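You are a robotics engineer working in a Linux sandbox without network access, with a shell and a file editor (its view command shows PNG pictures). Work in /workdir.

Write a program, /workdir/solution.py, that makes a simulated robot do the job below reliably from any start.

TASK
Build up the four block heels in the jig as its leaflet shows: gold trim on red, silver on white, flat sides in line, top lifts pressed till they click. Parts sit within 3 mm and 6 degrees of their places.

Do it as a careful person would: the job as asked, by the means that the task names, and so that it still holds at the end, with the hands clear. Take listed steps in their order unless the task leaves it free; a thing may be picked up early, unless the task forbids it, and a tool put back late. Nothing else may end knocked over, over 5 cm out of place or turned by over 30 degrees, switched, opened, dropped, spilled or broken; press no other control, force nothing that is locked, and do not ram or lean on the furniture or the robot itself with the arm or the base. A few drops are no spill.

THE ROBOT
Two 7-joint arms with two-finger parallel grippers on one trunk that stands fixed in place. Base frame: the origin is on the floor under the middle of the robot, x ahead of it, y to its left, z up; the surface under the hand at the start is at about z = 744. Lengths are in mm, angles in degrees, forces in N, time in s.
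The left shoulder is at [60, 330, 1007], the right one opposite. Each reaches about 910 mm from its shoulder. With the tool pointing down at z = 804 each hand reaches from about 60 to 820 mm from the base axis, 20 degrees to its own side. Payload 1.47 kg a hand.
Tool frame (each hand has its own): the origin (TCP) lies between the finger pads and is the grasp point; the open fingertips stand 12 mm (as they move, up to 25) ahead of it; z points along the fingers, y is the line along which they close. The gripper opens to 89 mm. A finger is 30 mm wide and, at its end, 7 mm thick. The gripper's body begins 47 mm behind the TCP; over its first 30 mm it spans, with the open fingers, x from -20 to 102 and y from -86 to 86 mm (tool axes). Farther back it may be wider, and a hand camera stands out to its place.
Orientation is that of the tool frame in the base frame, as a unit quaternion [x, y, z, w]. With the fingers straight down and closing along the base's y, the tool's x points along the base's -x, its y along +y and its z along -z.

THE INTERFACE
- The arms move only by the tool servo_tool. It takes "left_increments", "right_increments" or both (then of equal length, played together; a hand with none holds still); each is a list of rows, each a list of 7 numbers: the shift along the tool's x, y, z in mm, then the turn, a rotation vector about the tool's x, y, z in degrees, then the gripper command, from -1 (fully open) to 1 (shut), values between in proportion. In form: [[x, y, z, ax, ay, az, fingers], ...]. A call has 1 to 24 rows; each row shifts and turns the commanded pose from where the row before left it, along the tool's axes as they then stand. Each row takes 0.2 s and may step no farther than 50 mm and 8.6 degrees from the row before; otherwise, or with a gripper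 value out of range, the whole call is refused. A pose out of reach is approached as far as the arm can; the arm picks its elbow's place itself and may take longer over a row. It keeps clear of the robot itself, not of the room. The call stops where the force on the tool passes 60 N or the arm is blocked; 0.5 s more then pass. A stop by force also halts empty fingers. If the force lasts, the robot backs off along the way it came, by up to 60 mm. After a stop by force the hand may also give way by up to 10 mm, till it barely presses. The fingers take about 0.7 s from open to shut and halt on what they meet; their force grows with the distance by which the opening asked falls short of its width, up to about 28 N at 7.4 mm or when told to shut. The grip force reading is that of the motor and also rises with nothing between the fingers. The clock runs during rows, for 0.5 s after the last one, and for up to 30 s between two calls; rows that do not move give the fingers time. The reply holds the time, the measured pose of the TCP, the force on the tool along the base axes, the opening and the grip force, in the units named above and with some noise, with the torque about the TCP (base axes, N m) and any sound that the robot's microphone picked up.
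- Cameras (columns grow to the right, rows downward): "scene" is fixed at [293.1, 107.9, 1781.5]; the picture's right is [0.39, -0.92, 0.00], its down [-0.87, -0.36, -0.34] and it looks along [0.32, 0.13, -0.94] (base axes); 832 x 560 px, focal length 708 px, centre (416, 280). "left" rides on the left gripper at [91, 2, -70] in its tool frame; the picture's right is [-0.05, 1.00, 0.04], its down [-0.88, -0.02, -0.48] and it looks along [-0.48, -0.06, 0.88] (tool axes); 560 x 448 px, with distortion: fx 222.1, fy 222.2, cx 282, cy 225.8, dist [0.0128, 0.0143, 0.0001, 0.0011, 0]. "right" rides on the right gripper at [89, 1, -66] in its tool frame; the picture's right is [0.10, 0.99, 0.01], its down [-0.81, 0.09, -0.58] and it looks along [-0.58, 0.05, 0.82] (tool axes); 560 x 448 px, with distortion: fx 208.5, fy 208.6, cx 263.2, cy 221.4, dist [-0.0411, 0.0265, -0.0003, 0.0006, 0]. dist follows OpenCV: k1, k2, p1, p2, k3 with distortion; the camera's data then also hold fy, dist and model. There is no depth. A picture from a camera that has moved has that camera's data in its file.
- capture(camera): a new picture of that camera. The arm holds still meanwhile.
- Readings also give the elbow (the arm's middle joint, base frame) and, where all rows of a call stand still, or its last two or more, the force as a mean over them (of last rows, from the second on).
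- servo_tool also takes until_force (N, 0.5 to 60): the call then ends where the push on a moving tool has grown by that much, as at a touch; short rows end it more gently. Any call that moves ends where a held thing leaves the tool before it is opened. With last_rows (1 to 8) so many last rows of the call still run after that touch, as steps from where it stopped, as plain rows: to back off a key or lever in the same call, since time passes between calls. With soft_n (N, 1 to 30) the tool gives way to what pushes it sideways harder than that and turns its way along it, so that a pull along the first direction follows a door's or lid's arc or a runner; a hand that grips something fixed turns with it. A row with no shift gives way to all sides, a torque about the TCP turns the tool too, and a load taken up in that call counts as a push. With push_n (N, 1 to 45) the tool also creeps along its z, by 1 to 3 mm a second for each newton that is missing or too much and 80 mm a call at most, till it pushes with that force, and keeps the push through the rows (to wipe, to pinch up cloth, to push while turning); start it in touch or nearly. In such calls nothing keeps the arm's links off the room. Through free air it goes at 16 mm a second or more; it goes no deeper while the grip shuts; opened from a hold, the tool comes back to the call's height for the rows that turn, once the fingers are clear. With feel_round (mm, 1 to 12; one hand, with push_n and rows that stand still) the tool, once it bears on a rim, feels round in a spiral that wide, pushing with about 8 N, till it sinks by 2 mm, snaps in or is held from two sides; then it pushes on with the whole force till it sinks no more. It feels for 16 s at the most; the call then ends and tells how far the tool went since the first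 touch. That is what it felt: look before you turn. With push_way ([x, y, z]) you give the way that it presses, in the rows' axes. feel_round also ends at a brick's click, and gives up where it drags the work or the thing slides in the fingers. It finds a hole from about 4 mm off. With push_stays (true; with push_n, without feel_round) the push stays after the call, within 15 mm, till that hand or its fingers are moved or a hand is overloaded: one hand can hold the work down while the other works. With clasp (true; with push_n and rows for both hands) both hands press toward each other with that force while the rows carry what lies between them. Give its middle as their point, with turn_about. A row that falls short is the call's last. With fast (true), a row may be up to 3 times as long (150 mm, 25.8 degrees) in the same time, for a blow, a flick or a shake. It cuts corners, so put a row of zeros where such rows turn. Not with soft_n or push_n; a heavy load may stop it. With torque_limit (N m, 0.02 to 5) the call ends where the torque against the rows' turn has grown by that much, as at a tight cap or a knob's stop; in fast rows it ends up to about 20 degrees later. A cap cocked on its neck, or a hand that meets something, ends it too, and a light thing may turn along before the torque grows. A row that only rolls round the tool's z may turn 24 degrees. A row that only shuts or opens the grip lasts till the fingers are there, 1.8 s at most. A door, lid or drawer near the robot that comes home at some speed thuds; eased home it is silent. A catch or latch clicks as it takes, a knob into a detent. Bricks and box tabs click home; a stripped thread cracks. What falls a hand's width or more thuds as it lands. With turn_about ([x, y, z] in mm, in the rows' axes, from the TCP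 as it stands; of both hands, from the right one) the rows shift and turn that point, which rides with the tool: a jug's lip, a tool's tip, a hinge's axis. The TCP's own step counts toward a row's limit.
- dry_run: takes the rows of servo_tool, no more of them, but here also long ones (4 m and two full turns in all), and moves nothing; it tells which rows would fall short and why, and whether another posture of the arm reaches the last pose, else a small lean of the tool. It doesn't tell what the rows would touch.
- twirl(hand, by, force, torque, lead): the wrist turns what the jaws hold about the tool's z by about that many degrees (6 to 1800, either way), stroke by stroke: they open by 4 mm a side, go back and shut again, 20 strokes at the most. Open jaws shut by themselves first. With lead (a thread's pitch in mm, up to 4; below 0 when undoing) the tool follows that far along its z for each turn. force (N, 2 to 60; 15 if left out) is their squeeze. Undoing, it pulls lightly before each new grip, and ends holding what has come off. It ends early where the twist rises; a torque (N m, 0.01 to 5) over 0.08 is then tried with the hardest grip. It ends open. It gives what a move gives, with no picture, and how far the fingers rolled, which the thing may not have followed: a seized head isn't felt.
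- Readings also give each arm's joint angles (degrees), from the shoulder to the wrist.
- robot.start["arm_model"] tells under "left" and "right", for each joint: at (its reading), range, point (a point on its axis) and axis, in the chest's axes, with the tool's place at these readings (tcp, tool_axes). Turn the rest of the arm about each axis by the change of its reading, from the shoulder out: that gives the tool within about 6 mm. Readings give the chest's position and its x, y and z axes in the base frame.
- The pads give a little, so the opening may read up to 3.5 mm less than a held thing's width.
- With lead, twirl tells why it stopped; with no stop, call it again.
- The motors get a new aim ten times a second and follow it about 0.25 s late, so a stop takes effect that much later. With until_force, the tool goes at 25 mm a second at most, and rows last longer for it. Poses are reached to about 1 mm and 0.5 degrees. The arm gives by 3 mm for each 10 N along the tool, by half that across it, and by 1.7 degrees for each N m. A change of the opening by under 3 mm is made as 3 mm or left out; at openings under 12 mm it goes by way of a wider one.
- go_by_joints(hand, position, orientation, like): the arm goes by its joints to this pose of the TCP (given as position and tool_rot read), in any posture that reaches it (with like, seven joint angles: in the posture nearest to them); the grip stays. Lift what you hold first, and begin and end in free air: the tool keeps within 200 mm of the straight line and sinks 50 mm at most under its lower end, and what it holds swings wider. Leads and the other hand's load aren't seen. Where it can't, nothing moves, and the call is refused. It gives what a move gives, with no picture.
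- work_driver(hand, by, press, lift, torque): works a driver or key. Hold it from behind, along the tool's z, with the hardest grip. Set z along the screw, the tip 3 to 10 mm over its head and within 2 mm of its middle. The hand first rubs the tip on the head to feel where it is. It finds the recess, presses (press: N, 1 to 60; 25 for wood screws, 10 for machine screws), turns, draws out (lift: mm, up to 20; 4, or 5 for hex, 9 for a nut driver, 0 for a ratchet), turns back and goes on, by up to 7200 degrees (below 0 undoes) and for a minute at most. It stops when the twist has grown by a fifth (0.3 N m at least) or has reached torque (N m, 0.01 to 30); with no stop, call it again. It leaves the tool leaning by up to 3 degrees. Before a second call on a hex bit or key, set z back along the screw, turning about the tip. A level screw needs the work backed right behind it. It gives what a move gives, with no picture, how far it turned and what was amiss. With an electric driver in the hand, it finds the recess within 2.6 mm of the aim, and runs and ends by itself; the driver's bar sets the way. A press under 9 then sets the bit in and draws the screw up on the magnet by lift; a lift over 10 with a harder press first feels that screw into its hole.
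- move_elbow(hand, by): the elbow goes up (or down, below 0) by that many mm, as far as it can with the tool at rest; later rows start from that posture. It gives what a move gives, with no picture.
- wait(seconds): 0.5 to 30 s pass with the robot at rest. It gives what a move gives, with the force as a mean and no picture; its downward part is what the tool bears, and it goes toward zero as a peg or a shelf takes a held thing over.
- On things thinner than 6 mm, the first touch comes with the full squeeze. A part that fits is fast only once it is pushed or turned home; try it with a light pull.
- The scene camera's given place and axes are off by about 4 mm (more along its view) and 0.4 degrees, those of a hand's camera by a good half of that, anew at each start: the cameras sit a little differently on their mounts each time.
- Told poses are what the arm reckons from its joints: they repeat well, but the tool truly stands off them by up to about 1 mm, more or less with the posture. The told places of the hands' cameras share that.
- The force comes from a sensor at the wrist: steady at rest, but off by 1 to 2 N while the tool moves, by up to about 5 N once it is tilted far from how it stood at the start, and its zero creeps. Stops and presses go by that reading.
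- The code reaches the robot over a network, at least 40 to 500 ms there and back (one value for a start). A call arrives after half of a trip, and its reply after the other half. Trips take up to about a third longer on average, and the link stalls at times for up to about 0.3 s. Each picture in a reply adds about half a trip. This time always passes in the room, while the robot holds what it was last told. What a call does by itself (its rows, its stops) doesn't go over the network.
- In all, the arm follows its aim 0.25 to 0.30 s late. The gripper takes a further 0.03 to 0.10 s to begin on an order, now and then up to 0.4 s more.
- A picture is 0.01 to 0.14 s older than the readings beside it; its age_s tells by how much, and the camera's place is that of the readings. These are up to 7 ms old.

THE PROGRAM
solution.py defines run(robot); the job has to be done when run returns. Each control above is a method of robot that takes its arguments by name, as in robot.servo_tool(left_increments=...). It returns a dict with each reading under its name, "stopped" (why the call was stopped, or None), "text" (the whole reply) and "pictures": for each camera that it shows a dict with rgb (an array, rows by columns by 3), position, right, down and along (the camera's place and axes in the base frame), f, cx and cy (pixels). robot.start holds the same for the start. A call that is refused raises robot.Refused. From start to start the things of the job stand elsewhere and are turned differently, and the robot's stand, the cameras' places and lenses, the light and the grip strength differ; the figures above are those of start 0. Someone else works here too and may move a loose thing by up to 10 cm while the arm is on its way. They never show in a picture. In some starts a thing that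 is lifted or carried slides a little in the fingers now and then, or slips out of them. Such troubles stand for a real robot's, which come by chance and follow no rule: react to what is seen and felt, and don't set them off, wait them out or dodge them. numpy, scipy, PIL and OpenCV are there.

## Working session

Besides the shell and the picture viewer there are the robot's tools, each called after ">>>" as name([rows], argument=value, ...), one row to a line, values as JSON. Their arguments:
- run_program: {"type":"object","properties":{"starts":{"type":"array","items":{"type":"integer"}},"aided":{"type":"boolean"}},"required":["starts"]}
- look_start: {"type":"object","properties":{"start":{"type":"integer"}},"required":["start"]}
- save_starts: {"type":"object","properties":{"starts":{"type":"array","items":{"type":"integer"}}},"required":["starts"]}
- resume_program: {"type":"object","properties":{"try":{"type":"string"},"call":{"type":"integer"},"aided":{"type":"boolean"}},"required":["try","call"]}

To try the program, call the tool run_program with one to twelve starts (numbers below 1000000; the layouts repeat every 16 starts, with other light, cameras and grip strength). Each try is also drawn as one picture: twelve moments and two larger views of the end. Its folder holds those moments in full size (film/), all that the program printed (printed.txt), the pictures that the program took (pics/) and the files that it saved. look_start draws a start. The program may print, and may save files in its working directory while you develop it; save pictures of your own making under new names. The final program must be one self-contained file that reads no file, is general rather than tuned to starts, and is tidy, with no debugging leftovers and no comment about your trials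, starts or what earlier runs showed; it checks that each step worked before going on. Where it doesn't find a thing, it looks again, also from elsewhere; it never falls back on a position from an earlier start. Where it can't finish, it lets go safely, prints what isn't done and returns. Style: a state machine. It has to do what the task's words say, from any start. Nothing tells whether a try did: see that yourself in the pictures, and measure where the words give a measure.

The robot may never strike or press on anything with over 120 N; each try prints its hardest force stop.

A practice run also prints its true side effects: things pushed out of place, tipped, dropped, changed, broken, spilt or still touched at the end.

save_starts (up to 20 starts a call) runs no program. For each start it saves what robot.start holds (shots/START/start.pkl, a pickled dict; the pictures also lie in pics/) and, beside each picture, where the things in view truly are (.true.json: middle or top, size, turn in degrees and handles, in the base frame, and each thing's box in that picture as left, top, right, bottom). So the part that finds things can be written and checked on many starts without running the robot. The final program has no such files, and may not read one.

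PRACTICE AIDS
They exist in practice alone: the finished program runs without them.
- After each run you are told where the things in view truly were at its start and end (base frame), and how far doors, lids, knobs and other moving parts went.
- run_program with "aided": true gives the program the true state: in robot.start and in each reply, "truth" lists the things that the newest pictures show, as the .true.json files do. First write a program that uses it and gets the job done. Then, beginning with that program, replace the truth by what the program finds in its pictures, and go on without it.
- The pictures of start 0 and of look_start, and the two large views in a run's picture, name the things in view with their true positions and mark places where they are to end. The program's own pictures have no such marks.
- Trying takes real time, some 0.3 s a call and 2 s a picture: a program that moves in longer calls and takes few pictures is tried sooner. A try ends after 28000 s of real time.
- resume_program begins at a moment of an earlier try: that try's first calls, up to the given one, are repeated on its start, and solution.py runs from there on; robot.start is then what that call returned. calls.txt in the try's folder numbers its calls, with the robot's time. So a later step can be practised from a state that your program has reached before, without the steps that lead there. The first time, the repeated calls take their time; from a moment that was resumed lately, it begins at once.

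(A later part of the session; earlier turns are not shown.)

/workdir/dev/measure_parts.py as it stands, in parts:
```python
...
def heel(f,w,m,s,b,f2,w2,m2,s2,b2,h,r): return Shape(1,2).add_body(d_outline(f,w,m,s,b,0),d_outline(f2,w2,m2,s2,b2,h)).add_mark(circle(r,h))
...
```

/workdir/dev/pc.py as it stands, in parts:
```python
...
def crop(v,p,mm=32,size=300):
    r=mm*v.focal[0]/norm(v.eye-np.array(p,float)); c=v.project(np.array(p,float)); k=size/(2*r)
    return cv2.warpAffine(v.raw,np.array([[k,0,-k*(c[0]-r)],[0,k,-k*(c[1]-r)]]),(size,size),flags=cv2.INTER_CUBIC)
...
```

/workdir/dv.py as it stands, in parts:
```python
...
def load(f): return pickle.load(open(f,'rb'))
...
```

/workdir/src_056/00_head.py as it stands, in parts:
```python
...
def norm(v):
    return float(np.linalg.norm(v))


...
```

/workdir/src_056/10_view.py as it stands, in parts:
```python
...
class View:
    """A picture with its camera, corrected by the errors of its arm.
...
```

>>> run_program(starts=[158,159,160,161,162,163,164,165,166,167,168,169])

```text
start 158: the program ran to its end; ended at 1083 s after 671 calls; force stops 0; side effects: none; picture: runs/056_start158/film.png
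truly, at the start (base frame, mm): keeper bar middle [662.0, 236.0, 754.0], turned -97.0 degrees; red block heel middle [473.0, 518.0, 770.0], turned 113.0 degrees; steel heel tube middle [747.0, 325.0, 770.0], turned 104.0 degrees; gold trim plate middle [794.0, 516.0, 752.0], turned 101.0 degrees; red block heel middle [394.0, 359.0, 770.0], turned 32.0 degrees; steel heel tube middle [747.0, 294.0, 770.0], turned 22.0 degrees; gold trim plate middle [557.0, -133.0, 752.0], turned 122.0 degrees; white block heel middle [568.0, -58.0, 770.0], turned -25.0 degrees; steel heel tube middle [748.0, 263.0, 770.0], turned -46.0 degrees; silver trim plate middle [639.0, 479.0, 752.0], turned -109.0 degrees; white block heel middle [345.0, 173.0, 770.0], turned 122.0 degrees; steel heel tube middle [748.0, 232.0, 770.0], turned -11.0 degrees; silver trim plate middle [661.0, -223.0, 752.0], turned -112.0 degrees; top lift middle [754.0, 417.0, 756.0], turned -1.0 degrees; top lift middle [744.0, 102.0, 763.0], turned -119.0 degrees; top lift middle [624.0, -17.0, 756.0], turned -5.0 degrees
truly, at the end (base frame, mm): keeper bar middle [534.0, 179.0, 766.0], turned -92.0 degrees; red block heel middle [569.0, 283.0, 781.0], turned -92.0 degrees; gold trim plate middle [569.0, 283.0, 807.0], turned -91.0 degrees; red block heel middle [568.0, 213.0, 781.0], turned -92.0 degrees; gold trim plate middle [568.0, 212.0, 807.0], turned -91.0 degrees; white block heel middle [563.0, 73.0, 781.0], turned -91.0 degrees; silver trim plate middle [565.0, 142.0, 807.0], turned -91.0 degrees; white block heel middle [564.0, 142.0, 781.0], turned -91.0 degrees; silver trim plate middle [563.0, 73.0, 807.0], turned -91.0 degrees; top lift middle [569.0, 283.0, 810.0], turned -92.0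 degrees; top lift middle [568.0, 213.0, 810.0], turned -91.0 degrees; top lift middle [565.0, 142.0, 810.0], turned -93.0 degrees; top lift middle [563.0, 73.0, 810.0], turned -92.0 degrees; spare glue bottle middle [365.0, 629.0, 834.0], turned -124.0 degrees; clamp nut middle [447.0, 662.0, 757.0], turned -99.0 degrees
heel 2: the left arm was stopped on its way: stopped (left hand): the held thing left the tool; the commanded pose is now the measured one
All four heels are built up.

start 159: the program ran to its end; ended at 1178 s after 732 calls; force stops 0; side effects: none; picture: runs/056_start159/film.png
truly, at the start (base frame, mm): keeper bar middle [785.0, -78.0, 747.0], turned -82.0 degrees; red block heel middle [602.0, 244.0, 762.0], turned -66.0 degrees; steel heel tube middle [791.0, 260.0, 763.0], turned 145.0 degrees; gold trim plate middle [780.0, 391.0, 744.0], turned 169.0 degrees; red block heel middle [568.0, -82.0, 762.0], turned 141.0 degrees; steel heel tube middle [775.0, 233.0, 763.0], turned -119.0 degrees; gold trim plate middle [572.0, 114.0, 744.0], turned 129.0 degrees; white block heel middle [664.0, -289.0, 762.0], turned 12.0 degrees; steel heel tube middle [759.0, 207.0, 763.0], turned -121.0 degrees; silver trim plate middle [404.0, -219.0, 744.0], turned -43.0 degrees; white block heel middle [432.0, 104.0, 762.0], turned -131.0 degrees; steel heel tube middle [742.0, 180.0, 763.0], turned 15.0 degrees; silver trim plate middle [644.0, -402.0, 744.0], turned 152.0 degrees; top lift middle [695.0, -229.0, 749.0], turned -19.0 degrees; top lift middle [481.0, -182.0, 749.0], turned -88.0 degrees; top lift middle [766.0, -291.0, 749.0], turned -64.0 degrees
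truly, at the end (base frame, mm): keeper bar middle [642.0, -2.0, 759.0], turned -87.0 degrees; red block heel middle [669.0, 105.0, 774.0], turned -87.0 degrees; gold trim plate middle [669.0, 104.0, 800.0], turned -87.0 degrees; red block heel middle [674.0, 35.0, 774.0], turned -88.0 degrees; gold trim plate middle [674.0, 35.0, 800.0], turned -88.0 degrees; white block heel middle [680.0, -106.0, 774.0], turned -88.0 degrees; steel heel tube middle [676.0, -35.0, 786.0], turned -113.0 degrees; silver trim plate middle [675.0, -35.0, 800.0], turned -86.0 degrees; white block heel middle [675.0, -35.0, 774.0], turned -87.0 degrees; steel heel tube middle [680.0, -106.0, 786.0], turned 2.0 degrees; silver trim plate middle [680.0, -105.0, 800.0], turned -88.0 degrees; top lift middle [676.0, -35.0, 802.0], turned -88.0 degrees; top lift middle [670.0, 105.0, 802.0], turned -87.0 degrees; top lift middle [680.0, -106.0, 802.0], turned -87.0 degrees; top lift middle [674.0, 35.0, 802.0], turned -88.0 degrees
heel 1: the part is not where it was
trim 4: the part has slipped
trim 4: the part has slipped
trim 4: the part has slipped
All four heels are built up.

start 160: the program ran to its end; ended at 1189 s after 626 calls; force stops 0; side effects: none; picture: runs/056_start160/film.png
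truly, at the start (base frame, mm): keeper bar middle [670.0, 244.0, 751.0], turned 92.0 degrees; red block heel middle [482.0, 646.0, 766.0], turned -3.0 degrees; steel heel tube middle [717.0, 430.0, 766.0], turned 80.0 degrees; gold trim plate middle [592.0, 78.0, 748.0], turned -15.0 degrees; red block heel middle [411.0, 283.0, 766.0], turned -102.0 degrees; steel heel tube middle [720.0, 399.0, 766.0], turned 63.0 degrees; gold trim plate middle [621.0, 546.0, 748.0], turned -161.0 degrees; white block heel middle [747.0, -124.0, 766.0], turned 95.0 degrees; steel heel tube middle [723.0, 368.0, 766.0], turned 82.0 degrees; silver trim plate middle [715.0, 563.0, 748.0], turned -31.0 degrees; white block heel middle [761.0, -49.0, 766.0], turned 6.0 degrees; steel heel tube middle [725.0, 337.0, 766.0], turned -107.0 degrees; silver trim plate middle [660.0, 7.0, 748.0], turned -119.0 degrees; top lift middle [766.0, 250.0, 760.0], turned -93.0 degrees; top lift middle [506.0, 245.0, 753.0], turned 5.0 degrees; top lift middle [394.0, 97.0, 753.0], turned -10.0 degrees
truly, at the end (base frame, mm): keeper bar middle [566.0, 264.0, 762.0], turned 92.0 degrees; red block heel middle [593.0, 371.0, 778.0], turned -88.0 degrees; gold trim plate middle [597.0, 299.0, 804.0], turned -86.0 degrees; red block heel middle [596.0, 300.0, 778.0], turned -88.0 degrees; gold trim plate middle [593.0, 371.0, 804.0], turned -88.0 degrees; white block heel middle [601.0, 160.0, 778.0], turned -87.0 degrees; silver trim plate middle [599.0, 229.0, 804.0], turned -88.0 degrees; white block heel middle [599.0, 230.0, 778.0], turned -88.0 degrees; silver trim plate middle [602.0, 161.0, 804.0], turned -87.0 degrees; top lift middle [593.0, 371.0, 806.0], turned -90.0 degrees;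 top lift middle [596.0, 300.0, 806.0], turned -89.0 degrees; top lift middle [600.0, 230.0, 806.0], turned -87.0 degrees; top lift middle [602.0, 160.0, 806.0], turned -87.0 degrees; glue bottle middle [429.0, 525.0, 830.0], turned -153.0 degrees; clamp nut middle [449.0, 708.0, 753.0], turned -108.0 degrees
heel 1: the part is not where it was
All four heels are built up.

start 161: the program ran to its end; ended at 1092 s after 658 calls; force stops 0; side effects: none; picture: runs/056_start161/film.png
truly, at the start (base frame, mm): keeper bar middle [661.0, 298.0, 753.0], turned -91.0 degrees; red block heel middle [545.0, -122.0, 770.0], turned -97.0 degrees; steel heel tube middle [726.0, 441.0, 770.0], turned 177.0 degrees; gold trim plate middle [443.0, 229.0, 751.0], turned 165.0 degrees; red block heel middle [589.0, 554.0, 770.0], turned -60.0 degrees; steel heel tube middle [726.0, 408.0, 770.0], turned -51.0 degrees; gold trim plate middle [486.0, 63.0, 751.0], turned -88.0 degrees; white block heel middle [435.0, -20.0, 770.0], turned -154.0 degrees; steel heel tube middle [726.0, 374.0, 770.0], turned 131.0 degrees; silver trim plate middle [718.0, -17.0, 751.0], turned 23.0 degrees; white block heel middle [425.0, 512.0, 770.0], turned -16.0 degrees; steel heel tube middle [726.0, 340.0, 770.0], turned 115.0 degrees; silver trim plate middle [465.0, 367.0, 751.0], turned -27.0 degrees; top lift middle [738.0, 529.0, 755.0], turned 146.0 degrees; top lift middle [585.0, 443.0, 755.0], turned -149.0 degrees; top lift middle [616.0, 15.0, 755.0], turned 103.0 degrees
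truly, at the end (base frame, mm): keeper bar middle [551.0, 230.0, 766.0], turned -88.0 degrees; red block heel middle [584.0, 269.0, 783.0], turned -90.0 degrees; gold trim plate middle [584.0, 345.0, 810.0], turned -89.0 degrees; red block heel middle [584.0, 345.0, 783.0], turned -90.0 degrees; gold trim plate middle [584.0, 269.0, 810.0], turned -89.0 degrees; white block heel middle [590.0, 117.0, 783.0], turned -89.0 degrees; silver trim plate middle [590.0, 117.0, 810.0], turned -90.0 degrees; white block heel middle [587.0, 194.0, 783.0], turned -88.0 degrees; steel heel tube middle [590.0, 117.0, 796.0], turned 52.0 degrees; silver trim plate middle [587.0, 194.0, 810.0], turned -88.0 degrees; top lift middle [584.0, 345.0, 813.0], turned -88.0 degrees; top lift middle [585.0, 269.0, 813.0], turned -91.0 degrees; top lift middle [587.0, 194.0, 813.0], turned -88.0 degrees; top lift middle [591.0, 117.0, 813.0], turned -89.0 degrees; clamp nut middle [454.0, 621.0, 755.0], turned -68.0 degrees
heel 1: the part has slipped
heel 1: the part has slipped
heel 1: the part has slipped
heel 1: the part did not come along
All four heels are built up.

start 162: the program ran to its end; ended at 1157 s after 724 calls; force stops 0; side effects: none; picture: runs/056_start162/film.png
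truly, at the start (base frame, mm): keeper bar middle [718.0, 169.0, 738.0], turned -72.0 degrees; red block heel middle [492.0, 416.0, 755.0], turned -85.0 degrees; steel heel tube middle [751.0, 334.0, 755.0], turned 37.0 degrees; gold trim plate middle [618.0, -236.0, 735.0], turned -41.0 degrees; red block heel middle [658.0, 385.0, 755.0], turned 4.0 degrees; steel heel tube middle [756.0, 301.0, 755.0], turned 18.0 degrees; gold trim plate middle [721.0, -92.0, 735.0], turned -162.0 degrees; white block heel middle [804.0, -247.0, 755.0], turned 10.0 degrees; steel heel tube middle [761.0, 267.0, 755.0], turned -114.0 degrees; silver trim plate middle [815.0, 405.0, 735.0], turned 112.0 degrees; white block heel middle [502.0, -181.0, 755.0], turned -176.0 degrees; steel heel tube middle [766.0, 233.0, 755.0], turned -122.0 degrees; silver trim plate middle [433.0, 144.0, 735.0], turned 110.0 degrees; top lift middle [535.0, 130.0, 740.0], turned 0.0 degrees; top lift middle [816.0, 109.0, 748.0], turned -103.0 degrees; top lift middle [454.0, 33.0, 740.0], turned -115.0 degrees
truly, at the end (base frame, mm): keeper bar middle [590.0, 120.0, 751.0], turned -82.0 degrees; red block heel middle [609.0, 240.0, 768.0], turned -82.0 degrees; gold trim plate middle [620.0, 165.0, 796.0], turned -80.0 degrees; red block heel middle [620.0, 165.0, 768.0], turned -80.0 degrees; gold trim plate middle [609.0, 240.0, 796.0], turned -81.0 degrees; white block heel middle [641.0, 11.0, 768.0], turned -82.0 degrees; silver trim plate middle [631.0, 89.0, 796.0], turned -82.0 degrees; white block heel middle [631.0, 88.0, 768.0], turned -82.0 degrees; steel heel tube middle [642.0, 12.0, 781.0], turned -138.0 degrees; silver trim plate middle [642.0, 11.0, 796.0], turned -81.0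 degrees; top lift middle [609.0, 240.0, 799.0], turned -80.0 degrees; top lift middle [620.0, 165.0, 799.0], turned -82.0 degrees; top lift middle [631.0, 88.0, 799.0], turned -83.0 degrees; top lift middle [642.0, 11.0, 799.0], turned -85.0 degrees; clamp nut middle [404.0, 599.0, 741.0], turned -107.0 degrees
trim 3: the part is not where it was
All four heels are built up.

start 163: the program ran to its end; ended at 985 s after 634 calls; force stops 0; side effects: none; picture: runs/056_start163/film.png
truly, at the start (base frame, mm): keeper bar middle [702.0, 8.0, 750.0], turned -76.0 degrees; red block heel middle [550.0, -211.0, 767.0], turned -24.0 degrees; steel heel tube middle [677.0, 330.0, 767.0], turned 57.0 degrees; gold trim plate middle [689.0, 405.0, 748.0], turned -68.0 degrees; red block heel middle [597.0, 424.0, 767.0], turned 107.0 degrees; steel heel tube middle [683.0, 297.0, 767.0], turned -44.0 degrees; gold trim plate middle [436.0, 420.0, 748.0], turned -145.0 degrees; white block heel middle [513.0, 288.0, 767.0], turned 127.0 degrees; steel heel tube middle [689.0, 265.0, 767.0], turned 118.0 degrees; silver trim plate middle [438.0, -131.0, 748.0], turned -82.0 degrees; white block heel middle [591.0, -328.0, 767.0], turned -13.0 degrees; steel heel tube middle [695.0, 232.0, 767.0], turned 3.0 degrees; silver trim plate middle [645.0, -159.0, 748.0], turned 54.0 degrees; top lift middle [452.0, -4.0, 752.0], turned 67.0 degrees; top lift middle [680.0, -312.0, 752.0], turned 135.0 degrees; top lift middle [509.0, 179.0, 752.0], turned 118.0 degrees
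truly, at the end (base frame, mm): keeper bar middle [568.0, 79.0, 763.0], turned -86.0 degrees; red block heel middle [600.0, 118.0, 779.0], turned -86.0 degrees; gold trim plate middle [600.0, 118.0, 807.0], turned -86.0 degrees; red block heel middle [595.0, 192.0, 779.0], turned -86.0 degrees; gold trim plate middle [596.0, 193.0, 807.0], turned -86.0 degrees; white block heel middle [603.0, 44.0, 779.0], turned -86.0 degrees; steel heel tube middle [604.0, 44.0, 792.0], turned 155.0 degrees; silver trim plate middle [603.0, 44.0, 807.0], turned -86.0 degrees; white block heel middle [610.0, -31.0, 779.0], turned -86.0 degrees; steel heel tube middle [611.0, -31.0, 792.0], turned -41.0 degrees; silver trim plate middle [610.0, -31.0, 807.0], turned -86.0 degrees; top lift middle [600.0, 118.0, 809.0], turned -88.0 degrees; top lift middle [611.0, -31.0, 809.0], turned -86.0 degrees; top lift middle [596.0, 193.0, 809.0], turned -85.0 degrees; top lift middle [604.0, 44.0, 809.0], turned -86.0 degrees; spare glue bottle middle [297.0, 554.0, 829.0], turned 93.0 degrees
trim 3: the part is not where it was
All four heels are built up.

start 164: the program ran to its end; ended at 1298 s after 773 calls; force stops 0; side effects: none; picture: runs/056_start164/film.png
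truly, at the start (base frame, mm): keeper bar middle [655.0, -2.0, 745.0], turned -90.0 degrees; red block heel middle [433.0, 77.0, 762.0], turned -90.0 degrees; steel heel tube middle [745.0, 198.0, 763.0], turned -7.0 degrees; gold trim plate middle [700.0, 263.0, 742.0], turned -35.0 degrees; red block heel middle [478.0, 386.0, 762.0], turned 28.0 degrees; steel heel tube middle [735.0, 165.0, 763.0], turned -167.0 degrees; gold trim plate middle [443.0, -186.0, 742.0], turned -78.0 degrees; white block heel middle [405.0, -286.0, 762.0], turned 4.0 degrees; steel heel tube middle [724.0, 132.0, 763.0], turned -91.0 degrees; silver trim plate middle [583.0, -313.0, 742.0], turned -13.0 degrees; white block heel middle [512.0, -314.0, 762.0], turned 37.0 degrees; steel heel tube middle [713.0, 100.0, 763.0], turned 62.0 degrees; silver trim plate middle [761.0, 267.0, 742.0], turned 61.0 degrees; top lift middle [500.0, -27.0, 747.0], turned 176.0 degrees; top lift middle [517.0, 259.0, 747.0], turned -16.0 degrees; top lift middle [630.0, -234.0, 747.0], turned -144.0 degrees
truly, at the end (base frame, mm): keeper bar middle [551.0, 11.0, 758.0], turned 91.0 degrees; red block heel middle [588.0, 50.0, 775.0], turned -89.0 degrees; gold trim plate middle [586.0, 127.0, 804.0], turned -89.0 degrees; red block heel middle [586.0, 127.0, 775.0], turned -89.0 degrees; gold trim plate middle [588.0, 50.0, 804.0], turned -89.0 degrees; white block heel middle [589.0, -27.0, 775.0], turned -90.0 degrees; steel heel tube middle [590.0, -27.0, 788.0], turned -106.0 degrees; silver trim plate middle [589.0, -104.0, 804.0], turned -89.0 degrees; white block heel middle [589.0, -105.0, 775.0], turned -87.0 degrees; steel heel tube middle [590.0, -104.0, 788.0], turned 49.0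 degrees; silver trim plate middle [590.0, -27.0, 804.0], turned -89.0 degrees; top lift middle [588.0, 50.0, 806.0], turned -89.0 degrees; top lift middle [586.0, 127.0, 806.0], turned -88.0 degrees; top lift middle [589.0, -27.0, 806.0], turned -91.0 degrees; top lift middle [590.0, -105.0, 806.0], turned -90.0 degrees
lift 1: the left arm was stopped on its way: stopped (left hand): the held thing left the tool; the commanded pose is now the measured one
Not done: heel 3

start 165: the program ran to its end; ended at 1166 s after 604 calls; force stops 0; side effects: none; picture: runs/056_start165/film.png
truly, at the start (base frame, mm): keeper bar middle [707.0, -72.0, 743.0], turned -98.0 degrees; red block heel middle [514.0, -232.0, 759.0], turned -106.0 degrees; steel heel tube middle [704.0, 249.0, 759.0], turned 160.0 degrees; gold trim plate middle [756.0, -306.0, 741.0], turned -172.0 degrees; red block heel middle [434.0, 73.0, 759.0], turned 72.0 degrees; steel heel tube middle [722.0, 224.0, 759.0], turned -146.0 degrees; gold trim plate middle [768.0, 342.0, 741.0], turned -42.0 degrees; white block heel middle [521.0, 266.0, 759.0], turned -57.0 degrees; steel heel tube middle [739.0, 199.0, 759.0], turned 168.0 degrees; silver trim plate middle [535.0, 360.0, 741.0], turned -121.0 degrees; white block heel middle [423.0, -139.0, 759.0], turned -172.0 degrees; steel heel tube middle [757.0, 174.0, 759.0], turned -108.0 degrees; silver trim plate middle [539.0, -348.0, 741.0], turned 64.0 degrees; top lift middle [668.0, 294.0, 745.0], turned 106.0 degrees; top lift middle [497.0, -56.0, 745.0], turned 29.0 degrees; top lift middle [659.0, -278.0, 745.0], turned 149.0 degrees
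truly, at the end (base frame, mm): keeper bar middle [593.0, 19.0, 755.0], turned -92.0 degrees; red block heel middle [627.0, 53.0, 770.0], turned -92.0 degrees; gold trim plate middle [628.0, 52.0, 796.0], turned -92.0 degrees; red block heel middle [629.0, 121.0, 770.0], turned -92.0 degrees; steel heel tube middle [628.0, 52.0, 782.0], turned -141.0 degrees; gold trim plate middle [630.0, 121.0, 796.0], turned -92.0 degrees; white block heel middle [624.0, -17.0, 770.0], turned -92.0 degrees; steel heel tube middle [624.0, -17.0, 782.0], turned -170.0 degrees; silver trim plate middle [624.0, -17.0, 796.0], turned -92.0 degrees; white block heel middle [621.0, -85.0, 770.0], turned -92.0 degrees; silver trim plate middle [622.0, -85.0, 796.0], turned -92.0 degrees; top lift middle [630.0, 121.0, 798.0], turned -92.0 degrees; top lift middle [627.0, 53.0, 798.0], turned -93.0 degrees; top lift middle [622.0, -85.0, 798.0], turned -92.0 degrees; top lift middle [624.0, -17.0, 798.0], turned -92.0 degrees; spare glue bottle middle [414.0, 532.0, 823.0], turned 94.0 degrees
heel 1: the part is not where it was
All four heels are built up.

start 166: the program ran to its end; ended at 1113 s after 619 calls; force stops 0; side effects: none; picture: runs/056_start166/film.png
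truly, at the start (base frame, mm): keeper bar middle [661.0, 94.0, 740.0], turned -94.0 degrees; red block heel middle [428.0, 204.0, 755.0], turned -167.0 degrees; steel heel tube middle [734.0, 200.0, 756.0], turned 133.0 degrees; gold trim plate middle [550.0, 229.0, 737.0], turned 99.0 degrees; red block heel middle [503.0, -319.0, 755.0], turned -41.0 degrees; steel heel tube middle [728.0, 170.0, 756.0], turned -19.0 degrees; gold trim plate middle [655.0, -141.0, 737.0], turned 35.0 degrees; white block heel middle [461.0, -166.0, 755.0], turned -103.0 degrees; steel heel tube middle [721.0, 139.0, 756.0], turned -35.0 degrees; silver trim plate middle [536.0, -251.0, 737.0], turned 13.0 degrees; white block heel middle [615.0, 332.0, 755.0], turned 14.0 degrees; steel heel tube middle [715.0, 109.0, 756.0], turned -131.0 degrees; silver trim plate middle [302.0, 268.0, 737.0], turned 134.0 degrees; top lift middle [737.0, -259.0, 742.0], turned 77.0 degrees; top lift middle [542.0, -162.0, 742.0], turned -33.0 degrees; top lift middle [447.0, -24.0, 742.0], turned -84.0 degrees
truly, at the end (base frame, mm): keeper bar middle [540.0, 29.0, 752.0], turned -87.0 degrees; red block heel middle [567.0, 135.0, 767.0], turned -87.0 degrees; gold trim plate middle [567.0, 135.0, 793.0], turned -87.0 degrees; red block heel middle [571.0, 65.0, 767.0], turned -87.0 degrees; gold trim plate middle [571.0, 66.0, 793.0], turned -88.0 degrees; white block heel middle [577.0, -75.0, 767.0], turned -86.0 degrees; silver trim plate middle [578.0, -75.0, 793.0], turned -88.0 degrees; white block heel middle [574.0, -5.0, 767.0], turned -87.0 degrees; steel heel tube middle [577.0, -74.0, 779.0], turned -115.0 degrees; silver trim plate middle [574.0, -5.0, 793.0], turned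 -87.0 degrees; top lift middle [574.0, -5.0, 795.0], turned -87.0 degrees; top lift middle [571.0, 65.0, 795.0], turned -87.0 degrees; top lift middle [567.0, 135.0, 795.0], turned -89.0 degrees; top lift middle [577.0, -75.0, 795.0], turned -86.0 degrees
All four heels are built up.

start 167: the program ran to its end; ended at 1622 s after 710 calls; force stops 0; side effects: none; picture: runs/056_start167/film.png
truly, at the start (base frame, mm): keeper bar middle [694.0, -36.0, 740.0], turned -80.0 degrees; red block heel middle [406.0, -197.0, 757.0], turned 150.0 degrees; steel heel tube middle [782.0, 219.0, 757.0], turned -127.0 degrees; gold trim plate middle [451.0, 95.0, 737.0], turned -153.0 degrees; red block heel middle [746.0, 323.0, 757.0], turned -129.0 degrees; steel heel tube middle [779.0, 186.0, 757.0], turned -25.0 degrees; gold trim plate middle [691.0, -295.0, 737.0], turned 82.0 degrees; white block heel middle [470.0, -59.0, 757.0], turned -72.0 degrees; steel heel tube middle [776.0, 153.0, 757.0], turned 21.0 degrees; silver trim plate middle [480.0, -329.0, 737.0], turned -7.0 degrees; white block heel middle [446.0, 265.0, 757.0], turned 130.0 degrees; steel heel tube middle [773.0, 119.0, 757.0], turned 3.0 degrees; silver trim plate middle [653.0, 277.0, 737.0], turned 68.0 degrees; top lift middle [565.0, -235.0, 742.0], turned -46.0 degrees; top lift middle [459.0, 35.0, 742.0], turned -180.0 degrees; top lift middle [681.0, -244.0, 742.0], turned -83.0 degrees
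truly, at the end (base frame, mm): keeper bar middle [566.0, -20.0, 753.0], turned -87.0 degrees; red block heel middle [599.0, 19.0, 769.0], turned -87.0 degrees; steel heel tube middle [596.0, 94.0, 782.0], turned -68.0 degrees; gold trim plate middle [596.0, 94.0, 797.0], turned -87.0 degrees; red block heel middle [596.0, 94.0, 769.0], turned -87.0 degrees; steel heel tube middle [600.0, 19.0, 782.0], turned -6.0 degrees; gold trim plate middle [599.0, 19.0, 797.0], turned -86.0 degrees; white block heel middle [608.0, -130.0, 769.0], turned -87.0 degrees; steel heel tube middle [604.0, -56.0, 782.0], turned -12.0 degrees; silver trim plate middle [608.0, -130.0, 797.0], turned -87.0 degrees; white block heel middle [603.0, -56.0, 769.0], turned -87.0 degrees; steel heel tube middle [609.0, -130.0, 782.0], turned -10.0 degrees; silver trim plate middle [603.0, -56.0, 797.0], turned -86.0 degrees; top lift middle [600.0, 19.0, 799.0], turned -87.0 degrees; top lift middle [596.0, 94.0, 799.0], turned -87.0 degrees; top lift middle [604.0, -56.0, 799.0], turned -88.0 degrees
heel 1: the part did not come along
heel 3: it did not go in
keeper: the right arm was stopped on its way: stopped (right hand): the held thing left the tool; the commanded pose is now the measured one
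keeper: it is not in its place
tube 1: the left arm was stopped on its way: stopped (left hand): the held thing left the tool; the commanded pose is now the measured one
All four heels are built up.

start 168: the program ran to its end; ended at 1154 s after 668 calls; force stops 0; side effects: none; picture: runs/056_start168/film.png
truly, at the start (base frame, mm): keeper bar middle [686.0, 99.0, 738.0], turned -85.0 degrees; red block heel middle [476.0, -267.0, 755.0], turned -164.0 degrees; steel heel tube middle [747.0, 319.0, 755.0], turned -77.0 degrees; gold trim plate middle [805.0, 348.0, 735.0], turned 82.0 degrees; red block heel middle [463.0, 207.0, 755.0], turned 166.0 degrees; steel heel tube middle [754.0, 286.0, 755.0], turned -46.0 degrees; gold trim plate middle [614.0, -173.0, 735.0], turned -158.0 degrees; white block heel middle [488.0, -111.0, 755.0], turned -25.0 degrees; steel heel tube middle [762.0, 253.0, 755.0], turned 23.0 degrees; silver trim plate middle [724.0, -185.0, 735.0], turned -154.0 degrees; white block heel middle [373.0, 315.0, 755.0], turned -29.0 degrees; steel heel tube middle [770.0, 220.0, 755.0], turned 120.0 degrees; silver trim plate middle [704.0, 458.0, 735.0], turned 41.0 degrees; top lift middle [456.0, 86.0, 740.0], turned -17.0 degrees; top lift middle [787.0, 72.0, 748.0], turned 138.0 degrees; top lift middle [775.0, -246.0, 740.0], turned -65.0 degrees
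truly, at the end (base frame, mm): keeper bar middle [578.0, 97.0, 751.0], turned -83.0 degrees; red block heel middle [608.0, 139.0, 768.0], turned -83.0 degrees; gold trim plate middle [599.0, 216.0, 796.0], turned -83.0 degrees; red block heel middle [599.0, 216.0, 768.0], turned -83.0 degrees; gold trim plate middle [608.0, 140.0, 796.0], turned -84.0 degrees; white block heel middle [626.0, -13.0, 768.0], turned -83.0 degrees; silver trim plate middle [627.0, -13.0, 796.0], turned -83.0 degrees; white block heel middle [617.0, 64.0, 768.0], turned -83.0 degrees; silver trim plate middle [617.0, 64.0, 796.0], turned -83.0 degrees; top lift middle [599.0, 216.0, 798.0], turned -84.0 degrees; top lift middle [608.0, 139.0, 798.0], turned -83.0 degrees; top lift middle [627.0, -13.0, 798.0], turned -83.0 degrees; top lift middle [617.0, 64.0, 798.0], turned -84.0 degrees; glue bottle middle [293.0, 551.0, 817.0], turned 28.0 degrees; clamp nut middle [420.0, 602.0, 740.0], turned -86.0 degrees
heel 2: the left arm was stopped on its way: stopped (left hand): the held thing left the tool; the commanded pose is now the measured one
heel 4: the part is not where it was
All four heels are built up.

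start 169: the program ran to its end; ended at 1122 s after 703 calls; force stops 0; side effects: none; picture: runs/056_start169/film.png
truly, at the start (base frame, mm): keeper bar middle [649.0, 28.0, 752.0], turned -86.0 degrees; red block heel middle [499.0, 219.0, 768.0], turned 6.0 degrees; steel heel tube middle [744.0, 181.0, 768.0], turned -84.0 degrees; gold trim plate middle [475.0, 63.0, 750.0], turned 137.0 degrees; red block heel middle [557.0, 246.0, 768.0], turned 171.0 degrees; steel heel tube middle [749.0, 151.0, 768.0], turned -105.0 degrees; gold trim plate middle [606.0, -209.0, 750.0], turned 164.0 degrees; white block heel middle [399.0, -65.0, 768.0], turned 20.0 degrees; steel heel tube middle [755.0, 121.0, 768.0], turned 140.0 degrees; silver trim plate middle [661.0, 307.0, 750.0], turned -160.0 degrees; white block heel middle [437.0, 9.0, 768.0], turned -132.0 degrees; steel heel tube middle [761.0, 90.0, 768.0], turned -180.0 degrees; silver trim plate middle [519.0, -333.0, 750.0], turned -23.0 degrees; top lift middle [582.0, 191.0, 754.0], turned -172.0 degrees; top lift middle [751.0, -318.0, 754.0], turned -74.0 degrees; top lift middle [467.0, -219.0, 754.0], turned 44.0 degrees
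truly, at the end (base frame, mm): keeper bar middle [538.0, -1.0, 764.0], turned -89.0 degrees; red block heel middle [569.0, 34.0, 779.0], turned -91.0 degrees; gold trim plate middle [569.0, 104.0, 805.0], turned -87.0 degrees; red block heel middle [569.0, 104.0, 779.0], turned -89.0 degrees; gold trim plate middle [570.0, 34.0, 805.0], turned -91.0 degrees; white block heel middle [571.0, -105.0, 779.0], turned -90.0 degrees; silver trim plate middle [572.0, -36.0, 805.0], turned -89.0 degrees; white block heel middle [571.0, -36.0, 779.0], turned -89.0 degrees; silver trim plate middle [572.0, -104.0, 805.0], turned -90.0 degrees; top lift middle [569.0, 104.0, 807.0], turned -89.0 degrees; top lift middle [572.0, -105.0, 807.0], turned -89.0 degrees; top lift middle [570.0, 34.0, 807.0], turned -90.0 degrees; top lift middle [572.0, -36.0, 807.0], turned -89.0 degrees
trim 2: the part is not where it was
trim 4: the right arm was stopped on its way: stopped (right hand): the held thing left the tool; the commanded pose is now the measured one
All four heels are built up.
```

```bash
cd /workdir
cat dev/endcalc.py | head -40; cat dev/ends.py; ls runs/056_start164 runs/056_start164/film; ls runs/056_start164/pics | wc -l
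```

```text
import numpy as np
# keeper x,y,yaw ; then per nest (from +y): heel, trim, lift as x,y,yaw
D={110:[(533,179,-92),(569,283,-92,569,283,-92,569,283,-91),(567,213,-92,568,213,-92,567,212,-92),(565,142,-92,565,142,-92,565,142,-91),(563,73,-91,563,73,-91,563,73,-92)],
111:[(642,-1,-87),(670,106,-87,670,106,-87,671,106,-87),(673,35,-86,673,35,-86,673,35,-88),(677,-35,-87,677,-35,-87,677,-35,-89),(678,-105,-87,678,-105,-87,678,-105,-88)],
112:[(566,263,-88),(594,370,-88,595,369,-88,595,370,-91),(597,300,-89,598,300,-88,597,300,-88),(599,231,-87,600,231,-87,600,231,-87),(602,160,-88,604,160,-87,603,160,-88)],
113:[(551,230,-88),(584,345,-89,585,345,-89,584,345,-89),(585,269,-89,586,269,-89,586,270,-88),(588,194,-89,589,194,-89,589,194,-89),(588,118,-88,588,118,-89,588,118,-90)],
114:[(590,121,-82),(610,239,-82,610,239,-82,611,239,-82),(620,163,-82,620,163,-82,620,163,-82),(631,87,-87,632,87,-85,632,87,-82),(642,11,-82,642,12,-82,642,11,-83)],
115:[(568,79,-86),(594,193,-87,594,193,-87,595,193,-87),(599,119,-88,599,119,-85,599,119,-87),(605,44,-86,605,43,-88,605,44,-87),(610,-31,-86,611,-31,-86,610,-31,-86)],
116:[(552,11,-89),(586,127,-89,586,128,-89,587,127,-89),(587,51,-89,587,51,-89,587,51,-90),(588,-27,-90,589,-27,-90,589,-27,-89),(589,-105,-89,590,-105,-89,589,-105,-89)],
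117:[(594,19,-92),(628,122,-91,628,122,-92,629,122,-93),(626,52,-92,627,52,-92,626,52,-93),(624,-17,-91,625,-16,-92,624,-17,-92),(622,-85,-92,622,-85,-93,622,-85,-93)],
118:[(540,29,-87),(568,135,-87,570,135,-86,569,135,-87),(570,65,-88,570,66,-88,570,65,-86),(574,-4,-86,574,-4,-88,574,-4,-87),(577,-74,-88,577,-74,-88,577,-74,-91)],
119:[(567,-20,-87),(596,95,-88,597,94,-87,597,95,-88),(600,20,-87,601,20,-87,600,20,-87),(604,-55,-86,604,-55,-86,604,-55,-85),(606,-131,-87,607,-130,-87,607,-131,-87)],
120:[(577,97,-83),(599,216,-82,599,216,-82,600,216,-83),(608,139,-84,608,139,-84,608,139,-85),(618,63,-82,618,64,-83,618,63,-83),(627,-13,-83,627,-12,-83,627,-13,-83)],
121:[(539,-1,-89),(569,104,-87,570,105,-88,570,104,-89),(570,34,-89,571,34,-88,571,34,-89),(571,-36,-89,571,-36,-89,571,-36,-90),(571,-105,-89,571,-105,-89,571,-105,-88)]}
for s,(k,*N) in D.items():
    N=np.array(N,float).reshape(4,3,3); d=N[0,0,:2]-N[3,0,:2]; sc=np.hypot(*d)/3/69.87
    a=np.radians(k[2]+90); ex=np.array([np.cos(a),np.sin(a)]); ey=np.array([-ex[1],ex[0]])
    P=np.array(k[:2])+sc*(33.13*ex+np.outer(1.5-np.arange(4),69.87*ey))
    e=N[...,:2]-P[:,None]
    print(s,'max mm %.1f'%np.linalg.norm(e,axis=2).max(),'heel dx',(e[:,0]@ex).round(1),'max deg',np.abs(N[...,2]-k[2]).max())
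import glob,pickle,collections
J=collections.defaultdict(list)
for run in sorted(glob.glob('runs/02[4-7]*')+glob.glob('runs/03[35]*')):
    fs=sorted(glob.glob(run+'/state*.pkl'))
    if fs: J[int(run.split('start')[1])%16].append(pickle.load(open(fs[-1],'rb'))['jig'])
print()
for s,(k,*N) in D.items():
    j=np.mean(J[s%16],0); N=np.array(N,float).reshape(4,3,3); sc=j[4]
    a=np.radians(j[3]); ex=np.array([np.cos(a),np.sin(a)]); ey=np.array([-ex[1],ex[0]])
    P=np.array(k[:2])+sc*(33.13*ex+np.outer(1.5-np.arange(4),69.87*ey)); e=N[...,:2]-P[:,None]
    print(s,len(J[s%16]),'yaw %.2f sc %.3f'%(j[3],sc),'max mm %.1f'%np.linalg.norm(e,axis=2).max(),'heel dx',(e[:,0]@ex).round(1),'max deg',np.abs(N[...,2]+90-j[3]).max().round(1))
from dev.pc import *
J={146:(625,126),147:(602,81),148:(588,11),149:(625,18),150:(572,30),151:(601,-18),152:(612,102),153:(570,0),154:(585,96),155:(566,364),156:(619,53),157:(631,80)}
ims=[]
for s,p in J.items():
    run=f'052_start{s}'; f=f'runs/{run}/pics/000_scene.json'; d=json.load(open(f)); im=np.array(Image.open(sorted(glob.glob(f'runs/{run}/film/*.png'))[-1]).convert('RGB'))
    H,W=np.array(Image.open(f[:-4]+'png')).shape[:2]; k=min(400/H,640/W); d['f']*=k; d['fy']=d['f']; d['cx']=(d['cx']-W/2)*k+320; d['cy']=(d['cy']-H/2)*k+200
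    d['rgb']=im; v=View(d,np.zeros(8)); v.raw=im
    c=crop(v,(*p,790),185,380); cv2.putText(c,str(s),(5,25),0,.8,(255,255,0),2); ims.append(c)
print(im.shape)
cv2.imwrite('v/ends052.png',np.vstack([np.hstack(ims[i:i+4]) for i in range(0,12,4)])[...,::-1])
runs/056_start164:
calls.txt
film
film.png
pics
printed.txt
solution.py

runs/056_start164/film:
00_0s.png
01_33s.png
02_64s.png
03_130s.png
04_187s.png
05_269s.png
06_391s.png
07_564s.png
08_792s.png
09_1049s.png
10_1165s.png
11_1298s.png
318
```

```bash
cd /workdir && cat > dev/ends2.py <<'E'
from dev.pc import *
import sys
J={146:(625,126),147:(602,81),148:(588,11),149:(625,18),150:(572,30),151:(601,-18),152:(612,102),153:(570,0),154:(585,96),155:(566,364),156:(619,53),157:(631,80),158:(566,178),159:(675,0),160:(598,265),161:(587,231)}
J={k%16:v for k,v in J.items()}
ims=[]
for run in sorted(glob.glob(f'runs/{sys.argv[1]}_*')):
    s=int(run.split('start')[1]); p=J[s%16]
    f=f'{run}/pics/000_scene.json'; d=json.load(open(f)); im=np.array(Image.open(sorted(glob.glob(f'{run}/film/*.png'))[-1]).convert('RGB'))
    H,W=np.array(Image.open(f[:-4]+'png')).shape[:2]; k=min(400/H,640/W); d['f']*=k; d['fy']=d['f']; d['cx']=(d['cx']-W/2)*k+320; d['cy']=(d['cy']-H/2)*k+200
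    d['rgb']=im; v=View(d,np.zeros(8)); v.raw=im
    c=crop(v,(*p,790),185,380); cv2.putText(c,str(s),(5,25),0,.8,(255,255,0),2); ims.append(c)
ims+=[ims[0]*0]*(-len(ims)%4)
cv2.imwrite(f'v/ends{sys.argv[1]}.png',np.vstack([np.hstack(ims[i:i+4]) for i in range(0,len(ims),4)])[...,::-1])
E
python3 -m dev.ends2 056
cat > dev/endcalc56.py <<'E'
import numpy as np,glob,pickle,collections
D={158:[(534,179,-92),(569,283,-92,569,283,-91,569,283,-92),(568,213,-92,568,212,-91,568,213,-91),(564,142,-91,565,142,-91,565,142,-93),(563,73,-91,563,73,-91,563,73,-92)],
159:[(642,-2,-87),(669,105,-87,669,104,-87,670,105,-87),(674,35,-88,674,35,-88,674,35,-88),(675,-35,-87,675,-35,-86,676,-35,-88),(680,-106,-88,680,-105,-88,680,-106,-87)],
160:[(566,264,-88),(593,371,-88,593,371,-88,593,371,-90),(596,300,-88,597,299,-86,596,300,-89),(599,230,-88,599,229,-88,600,230,-87),(601,160,-87,602,161,-87,602,160,-87)],
161:[(551,230,-88),(584,345,-90,584,345,-89,584,345,-88),(584,269,-90,584,269,-89,585,269,-91),(587,194,-88,587,194,-88,587,194,-88),(590,117,-89,590,117,-90,591,117,-89)],
162:[(590,120,-82),(609,240,-82,609,240,-81,609,240,-80),(620,165,-80,620,165,-80,620,165,-82),(631,88,-82,631,89,-82,631,88,-83),(641,11,-82,642,11,-81,642,11,-85)],
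163:[(568,79,-86),(595,192,-86,596,193,-86,596,193,-85),(600,118,-86,600,118,-86,600,118,-88),(603,44,-86,603,44,-86,604,44,-86),(610,-31,-86,610,-31,-86,611,-31,-86)],
164:[(551,11,-89),(586,127,-89,586,127,-89,586,127,-88),(588,50,-89,588,50,-89,588,50,-89),(589,-27,-90,590,-27,-89,589,-27,-91),(589,-105,-87,589,-104,-89,590,-105,-90)],
165:[(593,19,-92),(629,121,-92,630,121,-92,630,121,-92),(627,53,-92,628,52,-92,627,53,-93),(624,-17,-92,624,-17,-92,624,-17,-92),(621,-85,-92,622,-85,-92,622,-85,-92)],
166:[(540,29,-87),(567,135,-87,567,135,-87,567,135,-89),(571,65,-87,571,66,-88,571,65,-87),(574,-5,-87,574,-5,-87,574,-5,-87),(577,-75,-86,578,-75,-88,577,-75,-86)],
167:[(566,-20,-87),(596,94,-87,596,94,-87,596,94,-87),(599,19,-87,599,19,-86,600,19,-87),(603,-56,-87,603,-56,-86,604,-56,-88),(608,-130,-87,608,-130,-87,608,-130,-87)],
168:[(578,97,-83),(599,216,-83,599,216,-83,599,216,-84),(608,139,-83,608,140,-84,608,139,-83),(617,64,-83,617,64,-83,617,64,-84),(626,-13,-83,627,-13,-83,627,-13,-83)],
169:[(538,-1,-89),(569,104,-89,569,104,-87,569,104,-89),(569,34,-91,570,34,-91,570,34,-90),(571,-36,-89,572,-36,-89,572,-36,-89),(571,-105,-90,572,-104,-90,572,-105,-89)]}
def report(D):
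  J=collections.defaultdict(list)
  for run in sorted(glob.glob('runs/02[4-7]*')+glob.glob('runs/03[35]*')+glob.glob('runs/0[45]*')):
    fs=sorted(glob.glob(run+'/state*.pkl'))
    if fs: J[int(run.split('start')[1])%16].append(pickle.load(open(fs[-1],'rb'))['jig'])
  for s,(k,*N) in D.items():
    j=np.median(J[s%16],0); N=np.array(N,float).reshape(4,3,3); sc=j[4]
    a=np.radians(j[3]); ex=np.array([np.cos(a),np.sin(a)]); ey=np.array([-ex[1],ex[0]])
    P=np.array(k[:2])+sc*(33.13*ex+np.outer(1.5-np.arange(4),69.87*ey)); e=N[...,:2]-P[:,None]
    print(s,len(J[s%16]),'yaw %.2f sc %.3f'%(j[3],sc),'max mm %.1f'%np.linalg.norm(e,axis=2).max(),'heel dx',(e[:,0]@ex).round(1),'dy',(e[:,0]@ey).round(1),'max deg',np.abs(N[...,2]+90-j[3]).max().round(1))
if __name__=='__main__': report(D)
E
python3 dev/endcalc56.py
```

```text
158 4 yaw -1.62 sc 1.005 max mm 2.5 heel dx [-1.3 -0.3 -2.3 -1.3] dy [-0.4 -0.2 -1.   0.2] max deg 1.4
159 7 yaw 2.60 sc 1.004 max mm 1.9 heel dx [-1.4  0.4 -1.8 -0. ] dy [ 0.4  0.4  0.6 -0.4] max deg 1.4
160 2 yaw 2.34 sc 1.003 max mm 2.5 heel dx [-1.9 -1.8 -1.6 -2.5] dy [ 0.7 -0.3 -0.3 -0.2] max deg 2.3
161 2 yaw 1.56 sc 1.081 max mm 1.8 heel dx [ 0.3 -1.8 -0.8  0.1] dy [ 0.7  0.3  0.8 -0.7] max deg 2.6
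162 4 yaw 7.96 sc 1.100 max mm 2.1 heel dx [-1.  -0.5 -0.3 -1. ] dy [1.  2.  1.  0.2] max deg 3.0
163 4 yaw 3.81 sc 1.067 max mm 2.8 heel dx [-0.9 -0.8 -2.8 -0.8] dy [-0.9 -0.5  0.  -0.7] max deg 1.8
164 2 yaw 0.81 sc 1.107 max mm 1.8 heel dx [-0.   0.9  0.8 -0.3] dy [-0.5 -0.2  0.1 -0.6] max deg 2.2
165 4 yaw -1.85 sc 0.989 max mm 1.6 heel dx [-0.1  0.1 -0.6 -1.4] dy [-0.6  0.5 -0.4  0.6] max deg 1.1
166 2 yaw 2.66 sc 0.998 max mm 1.4 heel dx [-1.2 -0.4 -0.7 -0.9] dy [ 0.  -0.3 -0.7 -1. ] max deg 1.7
167 2 yaw 2.93 sc 1.074 max mm 0.9 heel dx [ 0.2 -0.6 -0.5  0.7] dy [-0.3 -0.3 -0.3  0.6] max deg 1.1
168 3 yaw 6.76 sc 1.094 max mm 1.7 heel dx [-1.4 -1.5 -1.4 -1.5] dy [ 1.  -0.1  0.9 -0.2] max deg 0.8
169 3 yaw 0.64 sc 0.996 max mm 1.6 heel dx [-0.8 -1.6 -0.4 -1.1] dy [ 0.3 -0.1 -0.6 -0. ] max deg 2.4
```

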